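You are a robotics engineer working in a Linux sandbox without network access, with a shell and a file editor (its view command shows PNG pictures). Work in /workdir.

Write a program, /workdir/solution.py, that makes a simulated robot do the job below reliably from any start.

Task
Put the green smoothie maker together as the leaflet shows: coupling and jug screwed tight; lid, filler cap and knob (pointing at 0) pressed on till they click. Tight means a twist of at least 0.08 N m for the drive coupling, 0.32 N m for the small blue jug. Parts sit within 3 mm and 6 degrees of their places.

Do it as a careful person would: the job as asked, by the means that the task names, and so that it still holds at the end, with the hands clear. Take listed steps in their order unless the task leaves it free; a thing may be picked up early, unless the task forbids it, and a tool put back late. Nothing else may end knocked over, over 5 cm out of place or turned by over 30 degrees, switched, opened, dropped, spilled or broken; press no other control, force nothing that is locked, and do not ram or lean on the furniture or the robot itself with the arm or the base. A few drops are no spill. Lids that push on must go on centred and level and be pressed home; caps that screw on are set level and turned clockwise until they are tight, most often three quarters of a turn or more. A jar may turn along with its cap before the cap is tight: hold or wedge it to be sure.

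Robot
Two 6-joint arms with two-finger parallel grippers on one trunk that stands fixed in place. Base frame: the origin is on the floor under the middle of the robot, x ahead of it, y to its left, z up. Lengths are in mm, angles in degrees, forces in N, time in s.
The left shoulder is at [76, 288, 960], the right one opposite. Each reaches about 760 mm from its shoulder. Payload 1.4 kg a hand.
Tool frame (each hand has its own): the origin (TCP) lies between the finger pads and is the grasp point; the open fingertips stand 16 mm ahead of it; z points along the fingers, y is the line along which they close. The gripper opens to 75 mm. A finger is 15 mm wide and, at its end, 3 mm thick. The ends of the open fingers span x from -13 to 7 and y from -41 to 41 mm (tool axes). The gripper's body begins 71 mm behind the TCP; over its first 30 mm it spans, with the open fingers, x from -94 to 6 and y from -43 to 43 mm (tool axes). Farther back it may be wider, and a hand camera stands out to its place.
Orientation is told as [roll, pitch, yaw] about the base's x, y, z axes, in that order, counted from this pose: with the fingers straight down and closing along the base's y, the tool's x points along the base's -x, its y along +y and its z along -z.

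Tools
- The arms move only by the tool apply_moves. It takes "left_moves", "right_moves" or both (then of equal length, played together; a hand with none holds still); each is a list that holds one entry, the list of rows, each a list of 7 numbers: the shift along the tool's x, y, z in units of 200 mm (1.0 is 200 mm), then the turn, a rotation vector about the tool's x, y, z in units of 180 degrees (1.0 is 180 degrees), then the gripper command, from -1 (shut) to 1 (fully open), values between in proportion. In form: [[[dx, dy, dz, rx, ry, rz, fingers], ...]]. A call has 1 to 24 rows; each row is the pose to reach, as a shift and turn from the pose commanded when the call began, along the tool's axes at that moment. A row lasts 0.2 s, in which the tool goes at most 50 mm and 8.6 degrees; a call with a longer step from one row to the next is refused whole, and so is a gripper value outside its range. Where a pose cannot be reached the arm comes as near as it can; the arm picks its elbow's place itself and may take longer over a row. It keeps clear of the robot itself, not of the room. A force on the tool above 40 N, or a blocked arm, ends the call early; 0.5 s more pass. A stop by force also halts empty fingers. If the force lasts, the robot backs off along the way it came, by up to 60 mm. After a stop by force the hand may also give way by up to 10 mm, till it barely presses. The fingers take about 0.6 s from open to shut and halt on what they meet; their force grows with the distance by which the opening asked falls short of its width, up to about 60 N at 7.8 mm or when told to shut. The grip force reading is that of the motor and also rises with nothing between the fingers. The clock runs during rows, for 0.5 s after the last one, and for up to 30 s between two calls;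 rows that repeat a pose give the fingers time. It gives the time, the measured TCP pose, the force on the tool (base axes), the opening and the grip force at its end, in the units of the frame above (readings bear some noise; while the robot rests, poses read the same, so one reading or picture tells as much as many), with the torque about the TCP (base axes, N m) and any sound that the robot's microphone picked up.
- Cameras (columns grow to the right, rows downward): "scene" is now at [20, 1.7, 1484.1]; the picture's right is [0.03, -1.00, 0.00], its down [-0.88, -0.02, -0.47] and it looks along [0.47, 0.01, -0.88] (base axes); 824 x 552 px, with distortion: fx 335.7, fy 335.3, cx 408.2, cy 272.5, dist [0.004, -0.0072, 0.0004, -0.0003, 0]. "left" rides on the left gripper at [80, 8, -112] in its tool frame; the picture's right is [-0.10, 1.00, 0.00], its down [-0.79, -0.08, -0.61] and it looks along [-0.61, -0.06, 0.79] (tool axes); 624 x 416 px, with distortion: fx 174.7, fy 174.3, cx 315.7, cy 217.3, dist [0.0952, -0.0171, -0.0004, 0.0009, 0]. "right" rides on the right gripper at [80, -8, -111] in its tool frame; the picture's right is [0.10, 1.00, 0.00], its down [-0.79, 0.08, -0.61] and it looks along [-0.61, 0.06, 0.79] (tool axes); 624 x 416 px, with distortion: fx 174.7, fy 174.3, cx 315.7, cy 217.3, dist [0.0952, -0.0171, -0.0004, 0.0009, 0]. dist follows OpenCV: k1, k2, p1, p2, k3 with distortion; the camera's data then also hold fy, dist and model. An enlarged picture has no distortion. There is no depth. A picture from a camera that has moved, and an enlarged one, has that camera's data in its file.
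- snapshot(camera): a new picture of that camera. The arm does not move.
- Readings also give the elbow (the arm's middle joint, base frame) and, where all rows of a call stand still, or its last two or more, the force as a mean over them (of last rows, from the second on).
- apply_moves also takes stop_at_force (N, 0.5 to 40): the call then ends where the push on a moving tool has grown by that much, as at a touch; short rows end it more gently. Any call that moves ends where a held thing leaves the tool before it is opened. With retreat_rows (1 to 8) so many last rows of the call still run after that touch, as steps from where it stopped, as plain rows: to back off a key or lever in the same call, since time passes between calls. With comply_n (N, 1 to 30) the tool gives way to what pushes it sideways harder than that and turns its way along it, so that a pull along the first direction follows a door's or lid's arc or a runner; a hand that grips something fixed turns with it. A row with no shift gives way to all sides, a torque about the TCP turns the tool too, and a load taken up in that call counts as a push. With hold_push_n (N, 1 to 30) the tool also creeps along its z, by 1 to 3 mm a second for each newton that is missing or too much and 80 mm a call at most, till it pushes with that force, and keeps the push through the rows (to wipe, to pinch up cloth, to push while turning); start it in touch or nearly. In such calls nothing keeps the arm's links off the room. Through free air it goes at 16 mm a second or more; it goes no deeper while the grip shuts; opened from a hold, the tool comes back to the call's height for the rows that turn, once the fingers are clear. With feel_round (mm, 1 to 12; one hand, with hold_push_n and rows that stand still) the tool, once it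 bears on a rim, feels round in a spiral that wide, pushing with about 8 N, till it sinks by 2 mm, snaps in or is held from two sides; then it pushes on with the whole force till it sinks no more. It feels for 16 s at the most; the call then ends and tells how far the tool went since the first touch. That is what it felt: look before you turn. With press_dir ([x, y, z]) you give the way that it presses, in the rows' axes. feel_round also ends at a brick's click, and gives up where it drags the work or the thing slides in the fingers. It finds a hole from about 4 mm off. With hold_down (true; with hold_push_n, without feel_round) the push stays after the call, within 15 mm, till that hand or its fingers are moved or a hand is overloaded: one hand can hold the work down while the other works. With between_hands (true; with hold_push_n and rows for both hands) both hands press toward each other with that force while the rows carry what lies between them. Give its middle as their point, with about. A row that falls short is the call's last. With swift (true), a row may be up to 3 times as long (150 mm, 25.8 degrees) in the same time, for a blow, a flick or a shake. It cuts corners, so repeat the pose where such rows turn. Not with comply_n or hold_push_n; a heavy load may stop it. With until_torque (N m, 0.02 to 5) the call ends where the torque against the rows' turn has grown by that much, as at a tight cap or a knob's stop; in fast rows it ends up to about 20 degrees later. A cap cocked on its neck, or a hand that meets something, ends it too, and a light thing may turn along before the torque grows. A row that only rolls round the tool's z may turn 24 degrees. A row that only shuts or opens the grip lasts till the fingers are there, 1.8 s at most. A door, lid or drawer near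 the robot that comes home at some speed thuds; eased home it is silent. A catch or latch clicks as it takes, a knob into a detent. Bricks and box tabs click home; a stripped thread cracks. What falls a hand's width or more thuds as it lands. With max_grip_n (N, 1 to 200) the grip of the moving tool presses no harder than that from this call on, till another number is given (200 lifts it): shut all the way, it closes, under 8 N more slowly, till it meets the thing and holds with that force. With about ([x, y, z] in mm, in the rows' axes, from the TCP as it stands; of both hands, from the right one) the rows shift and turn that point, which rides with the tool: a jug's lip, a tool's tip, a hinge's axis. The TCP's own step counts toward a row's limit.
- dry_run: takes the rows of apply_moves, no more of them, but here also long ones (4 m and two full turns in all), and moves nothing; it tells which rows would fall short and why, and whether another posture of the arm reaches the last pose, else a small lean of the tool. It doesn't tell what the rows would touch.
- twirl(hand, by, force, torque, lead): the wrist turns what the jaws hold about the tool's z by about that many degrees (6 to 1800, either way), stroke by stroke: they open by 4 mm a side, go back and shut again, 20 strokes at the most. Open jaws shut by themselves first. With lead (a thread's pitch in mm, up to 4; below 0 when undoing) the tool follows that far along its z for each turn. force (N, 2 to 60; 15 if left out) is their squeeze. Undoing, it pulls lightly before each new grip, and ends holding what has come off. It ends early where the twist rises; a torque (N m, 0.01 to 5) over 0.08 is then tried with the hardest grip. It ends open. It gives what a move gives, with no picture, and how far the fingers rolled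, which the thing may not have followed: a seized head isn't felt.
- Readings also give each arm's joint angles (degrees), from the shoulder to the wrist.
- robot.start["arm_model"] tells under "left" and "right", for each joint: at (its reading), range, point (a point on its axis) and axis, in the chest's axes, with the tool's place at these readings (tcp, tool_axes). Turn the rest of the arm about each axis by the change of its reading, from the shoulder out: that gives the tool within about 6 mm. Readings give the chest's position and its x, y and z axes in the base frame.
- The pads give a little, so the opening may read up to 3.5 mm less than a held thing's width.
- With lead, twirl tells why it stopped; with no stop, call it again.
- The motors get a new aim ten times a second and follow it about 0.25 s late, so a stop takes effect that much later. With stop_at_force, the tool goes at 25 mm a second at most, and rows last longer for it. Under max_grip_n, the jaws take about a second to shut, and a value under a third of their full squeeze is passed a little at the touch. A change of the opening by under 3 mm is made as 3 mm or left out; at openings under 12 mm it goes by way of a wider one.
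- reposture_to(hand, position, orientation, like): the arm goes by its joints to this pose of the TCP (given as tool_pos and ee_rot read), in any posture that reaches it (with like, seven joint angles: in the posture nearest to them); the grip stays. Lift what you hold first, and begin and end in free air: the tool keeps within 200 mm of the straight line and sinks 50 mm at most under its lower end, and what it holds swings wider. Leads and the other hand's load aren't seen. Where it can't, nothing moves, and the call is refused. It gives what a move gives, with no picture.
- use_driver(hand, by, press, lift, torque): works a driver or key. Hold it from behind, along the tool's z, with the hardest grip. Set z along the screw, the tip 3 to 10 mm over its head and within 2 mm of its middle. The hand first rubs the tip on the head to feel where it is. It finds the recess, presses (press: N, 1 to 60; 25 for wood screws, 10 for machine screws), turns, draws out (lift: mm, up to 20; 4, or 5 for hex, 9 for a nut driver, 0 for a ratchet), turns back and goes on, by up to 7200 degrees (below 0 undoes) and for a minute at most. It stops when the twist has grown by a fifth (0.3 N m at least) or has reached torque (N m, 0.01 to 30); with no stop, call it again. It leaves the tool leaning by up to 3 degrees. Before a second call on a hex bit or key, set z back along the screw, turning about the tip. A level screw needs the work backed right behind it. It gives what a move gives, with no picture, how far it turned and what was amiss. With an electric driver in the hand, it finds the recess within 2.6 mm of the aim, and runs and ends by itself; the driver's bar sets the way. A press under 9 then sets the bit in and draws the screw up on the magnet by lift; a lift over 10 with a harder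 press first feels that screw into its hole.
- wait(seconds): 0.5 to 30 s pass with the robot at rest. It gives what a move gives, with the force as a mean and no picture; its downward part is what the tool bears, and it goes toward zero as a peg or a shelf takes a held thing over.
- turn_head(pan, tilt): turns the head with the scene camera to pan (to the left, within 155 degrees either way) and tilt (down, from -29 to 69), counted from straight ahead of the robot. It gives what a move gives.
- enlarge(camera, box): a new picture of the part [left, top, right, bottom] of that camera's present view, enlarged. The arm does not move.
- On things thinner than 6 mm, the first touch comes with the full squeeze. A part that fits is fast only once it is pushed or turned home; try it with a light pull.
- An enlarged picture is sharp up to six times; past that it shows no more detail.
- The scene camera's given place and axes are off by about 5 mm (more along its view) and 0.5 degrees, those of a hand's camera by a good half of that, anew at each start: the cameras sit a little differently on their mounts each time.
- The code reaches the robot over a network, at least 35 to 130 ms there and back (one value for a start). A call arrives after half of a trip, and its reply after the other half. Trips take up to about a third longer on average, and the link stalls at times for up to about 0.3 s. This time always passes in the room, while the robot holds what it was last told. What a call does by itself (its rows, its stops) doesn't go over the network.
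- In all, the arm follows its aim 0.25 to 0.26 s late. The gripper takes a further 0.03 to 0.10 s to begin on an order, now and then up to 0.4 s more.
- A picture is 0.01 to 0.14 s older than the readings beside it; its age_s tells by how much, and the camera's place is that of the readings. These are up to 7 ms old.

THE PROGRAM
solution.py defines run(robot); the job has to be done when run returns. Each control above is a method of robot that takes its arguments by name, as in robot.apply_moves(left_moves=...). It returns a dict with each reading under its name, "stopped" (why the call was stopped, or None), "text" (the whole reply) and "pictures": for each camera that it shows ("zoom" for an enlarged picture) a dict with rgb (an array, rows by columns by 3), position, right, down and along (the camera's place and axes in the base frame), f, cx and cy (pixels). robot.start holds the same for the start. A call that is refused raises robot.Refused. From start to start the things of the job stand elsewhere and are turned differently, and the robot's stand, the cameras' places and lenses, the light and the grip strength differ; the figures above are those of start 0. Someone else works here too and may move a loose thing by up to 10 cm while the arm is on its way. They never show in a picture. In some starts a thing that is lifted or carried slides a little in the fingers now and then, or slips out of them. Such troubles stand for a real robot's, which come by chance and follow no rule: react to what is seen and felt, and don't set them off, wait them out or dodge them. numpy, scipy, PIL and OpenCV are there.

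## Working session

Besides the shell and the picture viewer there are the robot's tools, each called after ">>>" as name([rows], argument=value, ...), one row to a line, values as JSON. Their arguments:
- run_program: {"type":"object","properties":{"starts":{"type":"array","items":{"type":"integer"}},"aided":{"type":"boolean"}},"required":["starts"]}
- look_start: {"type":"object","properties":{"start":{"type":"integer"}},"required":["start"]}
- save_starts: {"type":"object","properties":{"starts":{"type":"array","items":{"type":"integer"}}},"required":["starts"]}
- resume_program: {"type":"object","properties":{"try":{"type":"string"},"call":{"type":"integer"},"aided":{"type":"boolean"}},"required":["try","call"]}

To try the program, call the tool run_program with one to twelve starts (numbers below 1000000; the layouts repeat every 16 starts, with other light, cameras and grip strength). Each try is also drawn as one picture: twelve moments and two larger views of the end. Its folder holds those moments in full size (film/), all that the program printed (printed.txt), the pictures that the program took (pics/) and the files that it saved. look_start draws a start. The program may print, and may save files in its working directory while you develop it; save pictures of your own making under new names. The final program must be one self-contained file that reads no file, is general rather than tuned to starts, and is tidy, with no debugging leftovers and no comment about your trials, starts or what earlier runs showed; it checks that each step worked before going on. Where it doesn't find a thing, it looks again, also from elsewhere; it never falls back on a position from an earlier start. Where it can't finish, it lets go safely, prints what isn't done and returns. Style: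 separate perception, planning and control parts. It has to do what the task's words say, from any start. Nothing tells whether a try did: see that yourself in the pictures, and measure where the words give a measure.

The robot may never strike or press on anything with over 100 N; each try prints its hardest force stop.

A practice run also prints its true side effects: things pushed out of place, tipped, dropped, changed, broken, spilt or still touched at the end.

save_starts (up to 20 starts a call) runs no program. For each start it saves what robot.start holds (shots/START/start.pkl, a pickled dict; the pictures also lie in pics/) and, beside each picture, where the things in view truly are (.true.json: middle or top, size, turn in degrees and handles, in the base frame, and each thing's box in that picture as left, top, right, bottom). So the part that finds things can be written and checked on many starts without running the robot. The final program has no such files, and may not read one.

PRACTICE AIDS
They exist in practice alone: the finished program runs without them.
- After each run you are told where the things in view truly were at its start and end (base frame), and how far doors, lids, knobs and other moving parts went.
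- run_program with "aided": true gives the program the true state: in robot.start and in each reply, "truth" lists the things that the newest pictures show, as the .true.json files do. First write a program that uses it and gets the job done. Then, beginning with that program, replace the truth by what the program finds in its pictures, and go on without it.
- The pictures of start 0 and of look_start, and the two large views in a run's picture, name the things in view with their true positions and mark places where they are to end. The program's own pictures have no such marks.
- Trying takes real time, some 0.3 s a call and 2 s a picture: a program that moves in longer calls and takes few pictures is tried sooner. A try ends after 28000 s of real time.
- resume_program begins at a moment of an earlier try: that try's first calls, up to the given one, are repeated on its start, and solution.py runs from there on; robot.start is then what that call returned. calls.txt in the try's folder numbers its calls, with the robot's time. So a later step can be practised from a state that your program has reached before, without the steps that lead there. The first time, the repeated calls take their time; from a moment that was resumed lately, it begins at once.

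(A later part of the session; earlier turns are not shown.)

```bash
cd /workdir; cat src/g_plan.py
```

```text
# =============================================================================
# Planning: clearance, grasps and routes
# =============================================================================

# What each thing fills: tubes (inner radius, outer radius, bottom, top) and boxes (low corner, high corner).
BULK = {
    "base": ([(0, 63, 0, 55), (0, 57, 55, 82), (0, 50, 82, COLLAR_FLOOR), (COLLAR_IN, COLLAR_OUT, 90, COLLAR_TOP)],
             [((40, -43, 0), (134.5, 43, 34.5))]),
    "knob": ([(0, 16, 0, 18)], []),
    "coupling": ([(0, 15, 0, 12)], []),
    "foot": ([(0, 35, 0, FOOT_FLOOR), (31, 35, 0, 32)], [((-45, -7, 0), (45, 7, 10))]),
    "ring": ([(23, 30, 0, 4)], []),
    "jug": ([(0, 44, 0, 35), (42, 50, 35, 95), (49, 53, 95, 125), (52, 55, 125, 150)], [((48, -7, 46), (99, 7, 138))]),
    "lid": ([(0, 58, 0, 15), (18, 26, 0, 30)], []),
    "cap": ([(0, 22, 0, 28)], []),
    "robot": ([], [((-100, -450, 793), (PLATE_FRONT, 450, PLATE_TOP)),
                   ((0, 240, 850), (120, 360, 990)), ((0, -360, 850), (120, -240, 990))]),
    "table": ([], [((-2000, -2000, 0), (2000, 2000, TRAY))]),
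}
HAND_BODY = np.array([(x, y, -88, 19) for x in (-78, -44, -10) for y in (-32, 0, 32)] + [(-44, 0, z, 38) for z in (-125, -165, -205)])
SIGHT_LINE = np.linspace((16, 0, -15, 8), (72, 0, -100, 3), 6)


def top_of(name):
    return max(tube[3] for tube in BULK[name][0])


def clearance(spheres, things):
    """The least gap between spheres (..., n, 4) and the named things at their poses."""
    points, least = spheres[..., :3], np.inf
    for name, pose in things.items():
        local = pose.inv @ points
        flat = np.stack([np.hypot(local[..., 0], local[..., 1]), local[..., 2]], axis=-1)
        tubes, boxes = BULK[name]
        spans = [(flat, (r0 or -r1, z0), (r1, z1)) for r0, r1, z0, z1 in tubes] + [(local, *box) for box in boxes]
        for where, low, high in spans:
            outside = np.maximum(np.subtract(low, where), where - high)
            gap = np.linalg.norm(np.maximum(outside, 0), axis=-1) + np.minimum(outside.max(axis=-1), 0)
            least = np.minimum(least, (gap - spheres[..., 3]).min(axis=-1))
    return least


def hand_spheres(opening, side, tip_allowance=0.0):
    """Spheres (x, y, z, radius) that cover the hand, in the tool's frame."""
    spheres = []
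    for back in (0, 7, 15, 24, 35, 48, 63, 80):
        radius = -tip_allowance * max(0, 1 - back / 30)
        for x in np.linspace(-7 - 0.9 * back, 7, 2 + back // 14):
            for y in (opening / 2, opening / 2 + min(3 + 0.36 * back, 26)):
                spheres += [(x, y, 16 - back, radius), (x, -y, 16 - back, radius)]
    return np.array([*spheres, *HAND_BODY, (84, 8 * side, -117, 24), (45, 0, -130, 16)], float)


def part_spheres(name, held):
    """Points on the outside of a held part, in the tool's frame."""
    tubes, boxes = BULK[name]
    points = [r * heading(a) + z * UP for _, r, *ends in tubes for z in ends for a in range(0, 360, 30)]
    points += [corner for box in boxes for edge in box_edges(*box) for corner in edge]
    return np.hstack([held @ np.array(points), np.zeros((len(points), 1))])


def placed(spheres, poses):
    return np.array([np.hstack([pose @ spheres[:, :3], spheres[:, 3:]]) for pose in poses])


def room(spheres, poses, things):
    """The clearance of the hand's spheres at each pose."""
    return clearance(placed(spheres, poses), things)


class Grip:
    """How a part is taken, with the fingertips at that height: across its middle, or by its wall.

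    The wall has that radius. Beyond the greatest lean the camera no longer sees the part's seat.
    """

    def __init__(self, opening, height, weight=0.0, wall=0.0, force=200, greatest_lean=90):
        self.opening, self.height, self.weight = opening, height, weight
        self.wall, self.force, self.greatest_lean = wall, force, greatest_lean

    def pose(self, part, yaw, lean, side=0, tip=0.0):
        """The tool's pose at a part, which may lie askew or is to be tipped with its far side down."""
        height = self.height + 0.2 * max(0, lean - 50)
        axes, across = tool_axes(yaw, lean), side * self.wall * heading(yaw + 90)
        toe = axes @ [7 if lean >= 0 else -7, 0, 16]
        pose = Pose(part @ (height * UP) + across - (axes @ [1, 0, 9]) * [1, 1, 0] - toe[2] * UP, axes)
        if part.tilt > 4.5:
            pose = pose.turned(rot_vector(rot_between(UP, part.R[:, 2])), part @ (height * UP))
        return pose.turned(side * tip * heading(yaw), part.p - across) if tip else pose


GRIPS = {
    "base": Grip(32, COLLAR_FLOOR + 1, wall=40.4),
    "knob": Grip(44, 3),
    "coupling": Grip(46, 1.5),
    "foot": Grip(24, 22, weight=1.0, wall=33),
    "ring": Grip(16, -3, wall=26.25, force=15),
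    "jug": Grip(40, 131, weight=2.0, wall=54, greatest_lean=40),
    "lid": Grip(72, 17.5, weight=0.6),
    "cap": Grip(62, 10.5),
}
YAWS = np.arange(-180, 180, 5)
LEANS = np.arange(-45, 75, 5)


def awkwardness(lean):
    """The more the tool leans, the lower its camera gets."""
    return max(0, lean - 25) ** 2 / 400


class Planner:
    """Chooses grasps and routes for one arm."""

    def __init__(self, calibration):
        self.calibration, self.side = calibration, calibration.side

    @property
    def linkage(self):
        return self.calibration.linkage

    def margin(self, pose):
        """How far the joints stay from their limits at a pose; below zero it is out of reach."""
        joints = self.linkage.inverse(pose) - self.calibration.offsets
        return min(np.min(joints - JOINT_LOW), np.min(JOINT_HIGH - joints))

    def within_reach(self, pose):
        joints = self.linkage.inverse(pose, JOINT_LOW[ELBOW] + 3) - self.calibration.offsets
        return np.clip(joints, JOINT_LOW + 3, JOINT_HIGH - 3) + self.calibration.offsets

    def merits(self, name, part, lean, side, things, rise=35.0, tip=0.0):
        """How good each of YAWS is for holding the part at that pose, with the camera seeing it; below zero it will not do."""
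        poses = [GRIPS[name].pose(part, yaw, lean, side, tip) for yaw in YAWS]
        reach = np.array([min(self.margin(pose) - 5, self.margin(pose.raised(rise)) - 1) for pose in poses])
        merit = np.minimum(reach / 15, 1)
        near = np.flatnonzero(reach > 0)
        if len(near):
            spheres = placed(hand_spheres(GRIPS[name].opening, self.side, 9), [poses[i] for i in near])
            gap = (np.minimum(clearance(spheres, things), clearance(spheres + [0, 0, 40, 0], {"robot": Pose()})) - 3) / 8
            merit[near] = np.minimum(merit[near], gap) * 0.6 + 0.4 * merit[near] * (gap > 0)
            if part.p[2] < TRAY + 50:
                screens = {other: pose for other, pose in things.items() if other not in (name, "table")}
                merit[near] *= np.where(room(SIGHT_LINE, [poses[i] for i in near], screens) > 0, 1, 0.2)
        straight = np.cos(np.radians(YAWS - bearing(part.p - self.linkage.root)))
        return np.where(merit > 0, merit + 0.1 * (1 + straight) + 0.15 * np.cos(np.radians(2 * lean - 30)), -1.0)

    def table(self, name, part, things, leans=LEANS, **options):
        sides = (-1, 1) if GRIPS[name].wall else (0,)
        return {(lean, side): self.merits(name, part, lean, side, things, **options) for lean in leans for side in sides}

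    def route(self, start, end, spheres, things):
        """Poses from start to end by way of the joints, raised as far as it takes to stay clear."""
        wanted = min(18.0, *room(spheres, [start, end], things)) - 1
        best, widest = None, -np.inf
        for level in np.arange(min(start.p[2], end.p[2]), 1130, 25):
            stations = [self.linkage.inverse(start)]
            stations += [self.within_reach(pose.raised(level - pose.p[2])) for pose in (start, end) if level > pose.p[2]]
            stations.append(self.linkage.inverse(end))
            path = [self.linkage.forward(joints) for a, b in zip(stations, stations[1:])
                    for joints in np.linspace(a, b, int(np.abs(b - a).max() / 4) + 2)[1:]]
            gap = room(spheres, path, things).min()
            if gap > widest + 0.5:
                best, widest = path, gap
            if gap >= wanted:
                break
        return best

    def vantage(self, point, swing, lean, back, up, things):
        """A pose within easy reach from which the hand's camera sees a point below the fingers."""
        yaw = bearing(point - self.linkage.root) + swing
        for extra in range(0, 50, 5):
            for rise in (0, 40, 80):
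                pose = Pose(point + (up + rise) * UP - (back + extra) * heading(yaw), tool_axes(yaw, lean + extra))
                if self.margin(pose) > 10 and room(hand_spheres(75, self.side), [pose], things)[0] > 25:
                    return pose
        return None

    def pickings(self, name, scene):
        """The merits of the grasps in which a loose part can be taken; those within its lanes alone, if there are good ones."""
        picks, free = self.table(name, scene.things[name], scene.around()), np.ones(len(YAWS), bool)
        for toward, spread in scene.lanes.get(name, ()):
            free &= np.abs(wrap(YAWS - toward, 180)) <= spread
        narrowed = {key: np.where(free, pick, -1.0) for key, pick in picks.items()}
        return narrowed if max(pick.max() for pick in narrowed.values()) > 0.3 else picks

    def seatings(self, name, scene):
        """The merits of the grasps in which a part can be set on its seat with the camera watching, if there are any."""
        puts = self.table(name, scene.seat(name), scene.around(name), rise=25, tip=SEATS[name].tip)
        least = min([lean for (lean, _), put in puts.items() if put.max() > 0.3], default=90)
        return {key: put * outlook(name, scene) for key, put in puts.items() if key[0] <= max(least, GRIPS[name].greatest_lean)}

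    def transfer(self, name, scene):
        """The grasp (yaw, lean, side) that suits both a part's place and its seat, and the part's turn on the seat; or None."""
        part, puts, period = scene.things[name], self.seatings(name, scene), SEATS[name].period
        if max(put.max() for put in puts.values()) < 0:
            raise Trouble(f"the seat of the {name} is out of reach")
        scores, grasps = common_grasps(self.pickings(name, scene), puts)
        turns = wrap(part.yaw - scene.seat(name).yaw + YAWS)
        scores[np.abs(misfit(turns, period)) > 2.6] = -np.inf
        best = scores.argmax()
        log('plan', name, scores[best], grasps[best], turns[best])  # dev
        return (grasps[best], turns[best] - misfit(turns[best], period)) if scores[best] > -4 else None

    def stopover(self, name, scene):
        """A grasp and a free place on the worktop, with the right turn, for a part that can't go straight to its seat."""
        part, picks, seatings = scene.things[name], self.pickings(name, scene), self.seatings(name, scene)
        may_stay = scene.on_worktop(name) and not scene.lanes.get(name)
        spots = [np.append(part.p[:2], TRAY)] * may_stay + list(free_spots(name, scene))
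        spots = [spot for spot in spots if spot[0] > 230 + SHAPES[name].radius and np.hypot(*(spot - self.linkage.root)[:2]) < 570]
        turns = part.yaw - scene.seat(name).yaw + YAWS[:, None] + YAWS
        choices = []
        while spots and len(choices) < 5:
            spot = min(spots, key=lambda spot: np.linalg.norm(spot - part.p))
            spots = [other for other in spots if np.linalg.norm(other - spot) > 15 + SHAPES[name].radius / 2]
            puts = self.table(name, upright(spot), scene.around(name))
            there, grasps = common_grasps(picks, puts, least=0.1)
            onward = minimum_filter1d(common_grasps(puts, seatings, least=0.3)[0], 5, mode="wrap")
            scores = (there[:, None] + onward - 0.1 * np.abs(misfit(turns, SEATS[name].period))).max(axis=1)
            best = scores.argmax()
            log('plan stop', name, spot, scores[best], grasps[best], YAWS[best])  # dev
            if np.isfinite(scores[best]):
                choices.append((scores[best] - 0.05 * len(choices), grasps[best], upright(spot, part.yaw + YAWS[best])))
        if not choices:
            raise Trouble(f"the {name} and its seat are not both within reach")
        return max(choices, key=lambda choice: choice[0])[1:]

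    def stroke(self, name, scene, angle):
        """The grasp from which a seated part can be turned farthest toward that angle."""
        part = scene.things[name]
        starts = self.table(name, part, scene.around(), LEANS[::2], rise=20)
        ways = self.table(name, part, scene.around(name), LEANS[::2], rise=10)
        best = (-np.inf,)
        for key, start in starts.items():
            turn = np.minimum(free_turn(ways[key], int(np.sign(angle)) or 1), abs(angle))
            end = ways[key][(np.arange(len(YAWS)) + (np.sign(angle) * turn / 5).astype(int)) % len(YAWS)]
            score = np.where(start > 0, (turn + 25 * (start + end)) * outlook(name, scene) - 40 * awkwardness(key[0]), -np.inf)
            best = max(best, (score.max(), (YAWS[score.argmax()], *key)))
        log('stroke plan', name, best)  # dev
        if not np.isfinite(best[0]):
            raise Trouble(f"the {name} is out of reach")
        return best[1]

    def tuck(self, name, scene, toward):
        """The grasp that has the fingers at that side of a part on its seat."""
        scores = {(lean, side): np.where(merits > 0, merits - awkwardness(lean) + 4 * side * np.sin(np.radians(toward - YAWS)), 0)
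                  for (lean, side), merits in self.seatings(name, scene).items()}
        key = max(scores, key=lambda key: scores[key].max())
        return (YAWS[scores[key].argmax()], *key)

    def drag(self, name, scene, way):
        """The grasp on the collar or the foot by which the base can be slid that way, and the way; None if there is none."""
        base, part = scene.things["base"], scene.things[name]
        there = {other: pose.shifted(way * (other in scene.mounted)) for other, pose in scene.around().items()}
        starts, ends = self.table(name, part, scene.around()), self.table(name, part.shifted(way), there)
        off_slot = (np.abs(wrap(YAWS - base.yaw, 180)) > 27) | (name != "base")
        scores = {key: np.minimum(starts[key], ends[key]) * off_slot for key in starts}
        key = max(scores, key=lambda key: scores[key].max())
        return ((YAWS[scores[key].argmax()], *key), way) if scores[key].max() > 0 else None

    def free_way(self, name, scene, grasp, angle):
        """How far toward that angle the hand can turn a seated part that it holds at that yaw, lean and side."""
        yaw, lean, side = grasp
        merits = self.merits(name, scene.seat(name), lean, side, scene.around(name), rise=10)
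        free = free_turn(merits, int(np.sign(angle)) or 1)[np.argmin(np.abs(wrap(YAWS - yaw)))]
        return np.sign(angle) * min(free, abs(angle))


def outlook(name, scene):
    """For each of YAWS: 1 where the camera has a good view of a part's seat, else a small weight."""
    toward, spread = SEATS[name].sector
    return np.where(np.abs(wrap(YAWS + 180 - scene.seat(name).yaw - toward)) <= spread, 1.0, 0.2)


def misfit(turn, period):
    """By how much a part's turn on its seat is off the nearest one that fits."""
    return wrap(turn, period) if period else 0 * turn


def common_grasps(picks, puts, least=0.0):
    """For each of YAWS as the hand's turn on the way: the score of the best grasp that has merit in both tables, and that grasp."""
    keys = sorted(picks.keys() & puts.keys())
    ends = (np.arange(len(YAWS))[:, None] + YAWS // 5) % len(YAWS)
    scores = []
    for key in keys:
        pick, put = picks[key][:, None], puts[key][ends]
        both = np.minimum(pick, put)
        scores.append(np.where(both > least, both + 0.1 * (pick + put) - awkwardness(key[0]), -np.inf))
    scores = np.vstack(scores)
    return scores.max(axis=0), [(YAWS[row % len(YAWS)], *keys[row // len(YAWS)]) for row in scores.argmax(axis=0)]


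def free_turn(merits, way):
    """For each of YAWS, by how many degrees the hand can go on turning that way."""
    free = [np.roll(merits, -way * k) > 0.2 for k in range(1, 25)]
    return 5 * np.cumprod(free, axis=0).sum(axis=0)


def free_spots(name, scene):
    """Places between those where things have stood that are level and leave room for a part."""
    hull = cv2.convexHull(np.float32(scene.places)[:, :2].copy())
    spots = np.array([spot for spot in WORKTOP[::4, ::4].reshape(-1, 3) if cv2.pointPolygonTest(hull, tuple(spot[:2]), False) > 0])
    stand, width = BULK[name][0][0][1], np.abs(part_spheres(name, Pose())[:, :2]).max()
    disc = np.vstack([circle(radius, int(radius)) for radius in np.arange(4, max(stand + 8, 35), 5)])
    spheres = np.hstack([spots + top_of(name) / 2 * UP, np.full((len(spots), 1), width + 12)])
    return spots[scene.worktop.plain(spots[:, None] + disc).all(axis=1) & (clearance(spheres[:, None], scene.around(name, "table")) > 0)]


def handier_way(scene):
    """By how much the base should be slid over the bare table so that both arms reach it well, if need be."""
    base = scene.things["base"]
    left, right = Linkage(1).root, Linkage(-1).root
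    works = [(base.p, left), (base.p, right)] + [(base @ SHAFT, left)] * ("knob" not in scene.mounted)

    def stretch(way):
        return max(500, *(np.linalg.norm((point + way - root)[:2]) for point, root in works))

    outline = [(x, y, 0) for x in range(50, 147, 4) for y in (-44, 44)] + [(146, y, 0) for y in range(-44, 45, 4)]
    outline = base @ np.vstack([circle(62, 90), outline])
    best, least = None, min(stretch(0) - 15, 999 * (stretch(0) > 545))
    for direction in map(heading, range(100, 261, 4)):
        for distance in range(8, 230, 4):
            way = distance * direction
            if not scene.worktop.bare(outline + way).all():
                break
            if stretch(way) + 0.1 * distance < least:
                best, least = way, stretch(way) + 0.1 * distance
    return best
```

```bash
cd /workdir; cat src/i_hand.py
```

```text
# =============================================================================
# Control: what a hand does with the things
# =============================================================================

# A thread is in its last turn where it resists with the first torque (N m), and at its stop where it resists with the
# second or has resisted for that many degrees. Both torques lie well above what is asked, as the joints' friction is in them.
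THREADS = {"coupling": (0.22, 0.36, 12.0), "jug": (0.45, 0.8, 18.0)}


class Hand:
    """Takes, carries, sets in, turns and presses parts with one arm, checking by its camera."""

    VANTAGES = ((0, 35, 70, 95), (0, 15, 120, 110), (40, 30, 40, 75), (-40, 30, 40, 75), (0, 55, 0, 80))
    LOOKOUTS = ((285, 190, 935, -10), (360, 340, 960, 5), (420, 90, 1000, 10), (520, 300, 980, 25))

    def __init__(self, robot, name, scene):
        self.arm, self.scene = Arm(robot, name), scene
        self.planner = Planner(self.arm.calibration)
        self.mount_known = self.calibrated = False
        self.part = self.home = self.grasp = None

    @property
    def part_pose(self):
        return self.arm.pose @ self.scene.held[self.part]

    @property
    def spheres(self):
        spheres = hand_spheres(max(self.arm.opening, self.arm.width), self.arm.side)
        return np.vstack([spheres, part_spheres(self.part, self.scene.held[self.part])]) if self.part else spheres

    def travel(self, pose):
        self.arm.move(*self.planner.route(self.arm.pose, pose, self.spheres, self.scene.around()), pose)

    def park(self):
        pose = Pose([230, 430 * self.arm.side, 1000], tool_axes(0, 0))
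        if self.arm.pose.gap(pose)[0] > 30:
            self.travel(pose)

    # ---- looking ----

    def inspect(self, name, *spheres, **options):
        return self.scene.inspect(self.arm, name, *spheres, **options)

    def locate(self, name, **options):
        """Finds a thing anew; the coupling on its shaft is found by the collar round it."""
        if name != "coupling" or name not in self.scene.mounted:
            return self.inspect(name, **options)
        self.inspect(*COLLAR, **options)
        return self.scene.things[name]

    def calibrate(self, vantages=VANTAGES):
        """Looks at the fingers and, from several sides, at the base to learn where the hand truly is."""
        calibration = self.arm.calibration
        calibration.add_landmark(self.scene.things["base"])
        self.arm.opening, hits, misses = 75, 0, 0
        for vantage in vantages:
            pose = self.planner.vantage(self.scene.things["base"] @ (COLLAR_TOP * UP), *vantage, self.scene.around())
            if pose is None:
                continue
            self.travel(pose)
            if not self.mount_known:
                self.mount_known = calibration.fit_mount(self.arm.look(self.arm.pose.p, 48), self.arm.width)
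            rough = len(calibration.sightings) < 2
            view, fit = self.scene.sight(self.arm, "base", reach=40 if rough else 16 if hits else 25, tilt=5 if rough else 3)
            if fit.quality > 0.75:
                calibration.note(view, fit)
                self.scene.update("base", calibration.landmark())
            hits, misses = hits + (fit.quality > 0.75), misses + (fit.quality <= 0.75)
            if misses > 1:
                break
        self.calibrated = len(calibration.sightings) > 2
        if misses > 1 or not (hits and self.calibrated):
            raise Trouble("the base is not where it was")

    def search(self, name):
        """Looks for a thing on the worktop from several places; tells whether it was found."""
        known = {other: pose for other, pose in self.scene.around(name).items() if other in SHAPES}
        self.arm.opening = 75
        for x, y, z, lean in self.LOOKOUTS:
            lookout = Pose([x, y * self.arm.side, z], tool_axes(0, lean))
            if self.planner.margin(lookout) > 3 and room(self.spheres, [lookout], self.scene.around())[0] > 20:
                self.travel(lookout)
                pose = find(self.arm, self.arm.glance(), name, self.scene.shape(name, whole=True), known)
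                if pose:
                    self.scene.discover(name, pose, lanes(self.arm, name, pose))
                    return True
        return False

    def examine(self, name, where_it_is):
        """Looks at a part on its seat, first from where the hand is if so asked, then from two sides.

        For each look it gives whether the host was seen and the part's pose as seen from the seat, or None.
        """
        shape, watch = SHAPES[name], SEATS[name].watch
        for swing in (None, 0, 35)[not where_it_is:]:
            if swing is not None:
                pose = self.planner.vantage(self.scene.seat(name) @ (shape.height * UP), swing, 25, 30 + 1.5 * shape.radius,
                                            45 + 0.1 * shape.height, self.scene.around())
                if pose is None:
                    continue
                self.arm.opening = 75
                self.travel(pose)
            _, host = self.scene.sight(self.arm, *watch, reach=10 if swing is None else 22)
            if host.quality >= 0.7:
                self.scene.update(watch[0], host.pose)
            _, fit = self.scene.sight(self.arm, name, reach=6 if swing is None else 10, tilt=4)
            found = self.scene.seat(name).inv @ fit.pose if fit.quality >= self.scene.SURE else None
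            log('examine', name, fp(found), self.arm.robot.tinfo(name), self.arm.robot.tinfo('base'))  # dev
            yield host.quality >= 0.7, found

    # ---- taking and letting go ----

    def approach(self, name, grasp):
        """Brings the open hand over a thing and looks; tells whether it lies as it was thought to."""
        grip, expected = GRIPS[name], self.scene.things[name]
        self.arm.opening = grip.opening
        pose = grip.pose(expected, *grasp).raised(top_of(name) - grip.height + 14)
        self.travel(pose if name in self.scene.mounted and name != "base" else pose @ Pose((0, 0, -18)))
        try:
            found = self.locate(name, reach=25, tilt=max(2.0, expected.tilt))
        except Trouble:
            self.scene.lose(name)
            raise
        return expected.gap(found)[0] < 12 and (name not in MARKED or abs(wrap(expected.yaw - found.yaw)) < 6)

    def seize(self, name, plan):
        """Grips a thing. plan gives a grasp and an aim, or None; the aim is handed on, or None if there was no plan."""
        for _ in range(3):
            choice = plan()
            if choice is None:
                return None
            if self.approach(name, choice[0]):
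                break
        self.grip(name, choice[0])
        return choice[1]

    def grip(self, name, grasp):
        """Lowers the open fingers round a thing that they are over and shuts them."""
        grip, tilt = GRIPS[name], 1.5 + (self.scene.things[name].tilt > 3) * 2.5
        hover = grip.pose(self.scene.things[name], *grasp).raised(top_of(name) - grip.height + 6)
        if hover.gap(self.arm.pose)[0] > 10:
            self.arm.move(hover)
            self.locate(name, tilt=tilt)
        pose = grip.pose(self.scene.things[name], *grasp)
        if self.planner.margin(pose) < -1:
            raise Trouble(f"the {name} is out of reach")
        self.arm.move(pose.raised(3), step=7)
        self.arm.settle(pose.p)
        log('reach', name, self.arm.pose.p - pose.p)  # dev
        if self.arm.pose.gap(pose)[0] > 6:
            raise Trouble(f"the fingers do not get down to the {name}")
        self.arm.set_opening(0, max_grip_n=grip.force)
        if self.arm.width < 20 and not grip.wall:
            self.scene.lose(name)
            raise Trouble(f"the fingers have missed the {name}")
        self.home = self.locate(name, tilt=2 * tilt)
        self.part, self.grasp = name, grasp
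        self.scene.held[name] = self.arm.pose.inv @ self.home

    def take(self, name, plan):
        """Lifts a loose part as planned, see seize."""
        aim = self.seize(name, plan)
        if aim is not None:
            self.arm.bear_weight(self.scene.held[name] @ (top_of(name) / 2 * UP), GRIPS[name].weight)
            self.arm.move(self.arm.pose.raised(25), step=10)
            self.check_hold()
        return aim

    def check_hold(self):
        """Finds where the part sits in the fingers; it may have slid in them or out of them."""
        for reach, tilt in ((8, 3), (16, 10)):
            _, fit = self.scene.sight(self.arm, self.part, reach=reach, tilt=tilt)
            if fit.quality >= self.scene.SURE:
                self.scene.held[self.part] = self.arm.pose.inv @ fit.pose
                return
        raise Trouble(f"the {self.part} has slipped")

    def lower(self):
        """Lets the held part down until it rests."""
        self.arm.dip(self.part_pose.p, 18)
        self.arm.bear_weight()

    def put_down(self, place):
        pose = place @ self.scene.held[self.part].inv
        self.travel(pose.raised(20))
        self.arm.move(pose.raised(3), step=6)
        self.lower()
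        self.scene.things[self.part] = place
        if place is not self.home:
            self.scene.lanes[self.part] = []
        self.let_go()

    def let_go(self, sweep=None):
        """Opens the fingers and draws them up off the part, after sweeping over it by that way if one is given."""
        name, grip = self.part, GRIPS[self.part]
        self.scene.things[name] = upright(self.scene.things[name].p, self.part_pose.yaw)
        self.forget_part()
        self.arm.relax()
        self.arm.set_opening(grip.opening)
        if sweep is not None:
            self.arm.move(self.arm.pose.shifted(sweep), step=3)
        self.arm.move(self.arm.pose.raised(top_of(name) - grip.height + 12), step=10)

    def forget_part(self):
        del self.scene.held[self.part]
        self.part = None
        self.arm.bear_weight()

    def put_back(self):
        """Sets a loose part down where it came from; one that has caught on its seat stays there."""
        if self.part is None or self.part in self.scene.mounted:
            return
        if self.arm.emptied:
            self.scene.dropped(self.part, self.part_pose)
            return self.forget_part()
        start = self.arm.pose
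        self.arm.move(start.raised(16), step=5)
        if self.arm.pose.p[2] - start.p[2] < 7 and self.planner.margin(start.raised(16)) > 0:
            self.arm.move(start, step=5)
            self.scene.things[self.part] = self.part_pose
            self.scene.mounted.append(self.part)
        else:
            self.put_down(self.home)

    def release(self):
        """Opens the hand, whatever state it is in, and lifts it clear."""
        if self.part:
            return self.let_go()
        if self.arm.opening == 0:
            self.arm.set_opening(max(24, self.arm.width + 14))
        if room(self.spheres, [self.arm.pose], self.scene.around())[0] < 3:
            self.arm.move(self.arm.pose.raised(25), step=10)

    def pull(self, way):
        """Slides the base over the table by its collar, or by the foot that stands in the collar."""
        name = "foot" if "foot" in self.scene.mounted else "base"
        if self.seize(name, lambda: self.planner.drag(name, self.scene, way)) is not None:
            base = self.scene.things["base"]
            self.arm.move(self.arm.pose.shifted(way), load=[*9 * unit(way), 0, 0, 0], step=10)
            self.scene.update("base", upright(base.p + (self.part_pose.p - self.home.p) * [1, 1, 0],
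                                              base.yaw + wrap(self.part_pose.yaw - self.home.yaw)))
            self.let_go()

    # ---- setting in ----

    def gauge(self, seat, keyed=False):
        """How far the held part is from its seat (x, y, z, yaw), by a picture of the host."""
        spec = SEATS[self.part]
        self.inspect(*spec.watch, reach=6)
        seat, part = self.scene.things[spec.host] @ seat, self.part_pose
        report(self, seat, 'gauge')  # dev
        return np.append(part.p - seat.p, wrap(part.yaw - seat.yaw) * keyed)

    def set_in(self, turn):
        """Carries the held part over its seat and steers it in."""
        name, spec = self.part, SEATS[self.part]
        seat = spec.pose @ upright((0, 0, 0), turn)
        far = unit(self.scene.held[name].inv.p * [-1, -1, 0])
        if spec.tip:
            seat = seat @ Pose().turned(spec.tip * np.cross(UP, far), SHAPES[name].radius * far).shifted(-1.5 * far)

        def over(rise):
            return (self.scene.things[spec.host] @ seat).raised(spec.entry + rise) @ self.scene.held[name].inv

        clear = max(22.0, TABLE + COLLAR_TOP + 16 - self.scene.seat(name).p[2] - spec.entry)
        for rise in (clear, 22, 22):
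            self.travel(over(rise))
            self.inspect(*spec.watch, reach=20)
            self.check_hold()
            if self.planner.margin(over(8)) < -1:
                raise Trouble(f"the seat of the {name} is out of reach")
            if self.arm.pose.gap(over(22))[0] < 12:
                break
        self.arm.move(over(8), step=8)
        self.steer(seat)
        if spec.tip:
            inward = self.part_pose.R @ far * [1, 1, 0]
            self.arm.nudge(self.arm.change_for(self.part_pose.p, 3 * inward), 2)
            self.arm.dip(self.part_pose.p, self.gauge(seat)[2] - 4.5)
        else:
            self.lower()
        self.scene.mount(name, turn)
        self.grasp = (bearing(self.arm.pose.R[:, 1]) - 90, *self.grasp[1:])
        if spec.tip:
            self.let_go(sweep=10 * inward)

    def steer(self, seat):
        """Lines the part up over its seat and lowers it until it has entered, aiming a little differently after each miss."""
        spec = SEATS[self.part]
        for count in range(14):
            if self.gauge(seat)[2] < spec.entry - 1.5:
                return
            aside = 0.55 * spec.play * np.sqrt(count) * heading(180 + 137.5 * count) * [1.3, 0.8, 0]
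            aside = rot_z(bearing(self.arm.pose.R[:, 1]) - 90) @ aside
            mouth = (self.scene.things[spec.host] @ seat @ upright((0, 0, 0), 1.2 * np.sin(2 * count))).shifted(spec.entry * UP + aside)
            self.line_up(mouth, spec)
            self.arm.dip(self.part_pose.p, self.part_pose.p[2] - mouth.p[2] + 3.5)
            self.check_hold()
        raise Trouble(f"the {self.part} does not go in")

    def line_up(self, mouth, spec):
        """Hovers with the held part and sets the wrist so that the shoulder alone will take it to the mouth of its seat."""
        for _ in range(12):
            part = self.part_pose
            askew = wrap(mouth.yaw - part.yaw) * bool(spec.period)
            step = [*(mouth.p - part.p), askew][:3 + (abs(askew) > 0.7)]
            change, rates = self.arm.change_for(part.p, step), self.arm.rates(part.p)
            high = -change[SHOULDER] * rates[2, SHOULDER]
            wrong = np.linalg.norm(change * rates[:2], axis=0) > spec.play / 2
            wrong[ROLL], wrong[SHOULDER] = len(step) > 3, high > 7
            log('line', np.round(change * np.linalg.norm(rates[:2], axis=0), 2)[3:], 'high %.1f' % high, wrong[1:] * 1)  # dev
            if not wrong.any() or step[2] > 1.5:
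                break
            wrong[SHOULDER] |= high < 1.5
            change[SHOULDER] = (3.5 - high) / rates[2, SHOULDER]
            self.arm.nudge(0.8 * change * wrong)

    def tuck_in(self, name):
        """Pushes a ring that hangs on the rim of its seat against the other side, from within, so that it drops in."""
        low = unit(self.scene.things[name].R[:, 2] * [1, 1, 0])
        offset = (self.scene.things[name].p - self.scene.seat(name).p) * [1, 1, 0]
        grasp, fingers = self.planner.tuck(name, self.scene, bearing(low)), Grip(0, 0)
        self.arm.opening = GRIPS[name].opening
        self.travel(fingers.pose(self.scene.seat(name), *grasp).raised(40))
        self.inspect(*SEATS[name].watch, reach=20)
        self.arm.set_opening(0, max_grip_n=GRIPS[name].force)
        middle = fingers.pose(self.scene.seat(name), *grasp)
        self.arm.move(middle.shifted(offset + 6 * low).raised(5), step=8)
        self.arm.dip(self.arm.pose.p, 12)
        floor = middle.raised(self.arm.pose.p[2] - middle.p[2])
        log('tuck', grasp, low, offset, self.arm.pose.p - middle.p, self.arm.robot.tinfo(name))  # dev
        self.arm.move(floor.shifted(23 * low), step=3, load=[*(2 * low - 1.5 * UP), 0, 0, 0])
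        log('tuck end', self.arm.pose.p - middle.p, self.arm.robot.tinfo(name))  # dev
        self.arm.move(floor.shifted(10 * low).raised(3), floor.raised(35), step=7)

    # ---- fastening ----

    def take_hold(self, name, angle):
        """Grips a part on its seat, unless it is in the hand, so that it can be turned toward that angle."""
        if self.part is None:
            self.seize(name, lambda: (self.planner.stroke(name, self.scene, angle), angle))

    def leaning(self, pose, force):
        """The load that leans on the held part, through its axis as far as the grip allows."""
        axis = (pose @ self.scene.held[self.part]).p
        return pushing(pose, axis + (pose.p - axis) * (0.5 if GRIPS[self.part].wall else 0.0), force)

    def press(self):
        """Presses the held part harder and harder until it clicks."""
        heard, rest = self.arm.clicks, self.arm.pose
        with suppress(Blocked):
            for force in range(8, 50, 4):
                self.arm.move(self.arm.pose.raised(-1), load=self.leaning(self.arm.pose, force))
                log('press', force, fp(self.part_pose), self.arm.robot.tinfo(self.part), self.arm.robot.tinfo('base'))  # dev
                if self.arm.clicks > heard or self.arm.force[2] > 34:
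                    break
        if self.arm.clicks > heard:
            self.scene.fastened.add(self.part)
        self.arm.move(rest)

    def twist(self, angle):
        """Turns the held part on its seat as far toward that angle as the arm can; tells how far that is."""
        free = abs(self.planner.free_way(self.part, self.scene, self.grasp, angle)) + 3
        angle = np.clip(angle, -free, free)
        self.turn_about(self.arm.pose, self.part_pose.p, 0, angle, 1.0)
        self.grasp = (self.grasp[0] + angle, *self.grasp[1:])
        return angle

    def turn_about(self, start, axis, begin, end, push):
        poses = [start.turned(a * UP, axis) for a in np.linspace(begin, end, int(abs(end - begin) / 3) + 2)[1:]]
        self.arm.move(*poses, load=self.leaning(poses[-1], push))

    def resistance(self, axis):
        """The torque (N m) against a clockwise turn about an upright axis."""
        return self.arm.torque[2] + np.cross(self.arm.pose.p - axis, self.arm.force)[2] / 1000

    def screw(self, resisted):
        """Turns the held part clockwise for one stroke, or till it is tight; keeps count of the degrees that it has resisted."""
        start, axis, (firm, hard, enough) = self.arm.pose, self.part_pose.p, THREADS[self.part]
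        stroke = -self.planner.free_way(self.part, self.scene, self.grasp, -120)
        turned, torque = 0.0, firm * (resisted > 0)
        while turned < stroke and resisted < enough:
            step = min(stroke - turned, 3.0 if torque > 0.7 * firm else 8.0)
            self.turn_about(start, axis, -turned, -turned - step, 2.0)
            turned, torque = turned + step, self.resistance(axis)
            if torque > hard:
                self.arm.rest()
                torque = self.resistance(axis)
            resisted = enough if torque > hard else resisted + 3 if torque > firm else max(0, resisted - 3 * (turned > 6))
            log('turn %.0f' % turned, 'hand %.1f' % rot_vector(self.arm.pose.R @ start.R.T)[2], 'T %.2f' % torque, resisted, self.part_pose.p - axis, self.arm.robot.tinfo(self.part)[-30:], 'base %.0f' % self.arm.robot.true('base').yaw if self.arm.robot.true('base') else '')  # dev
        if resisted >= enough:
            self.scene.fastened.add(self.part)
        return resisted
```

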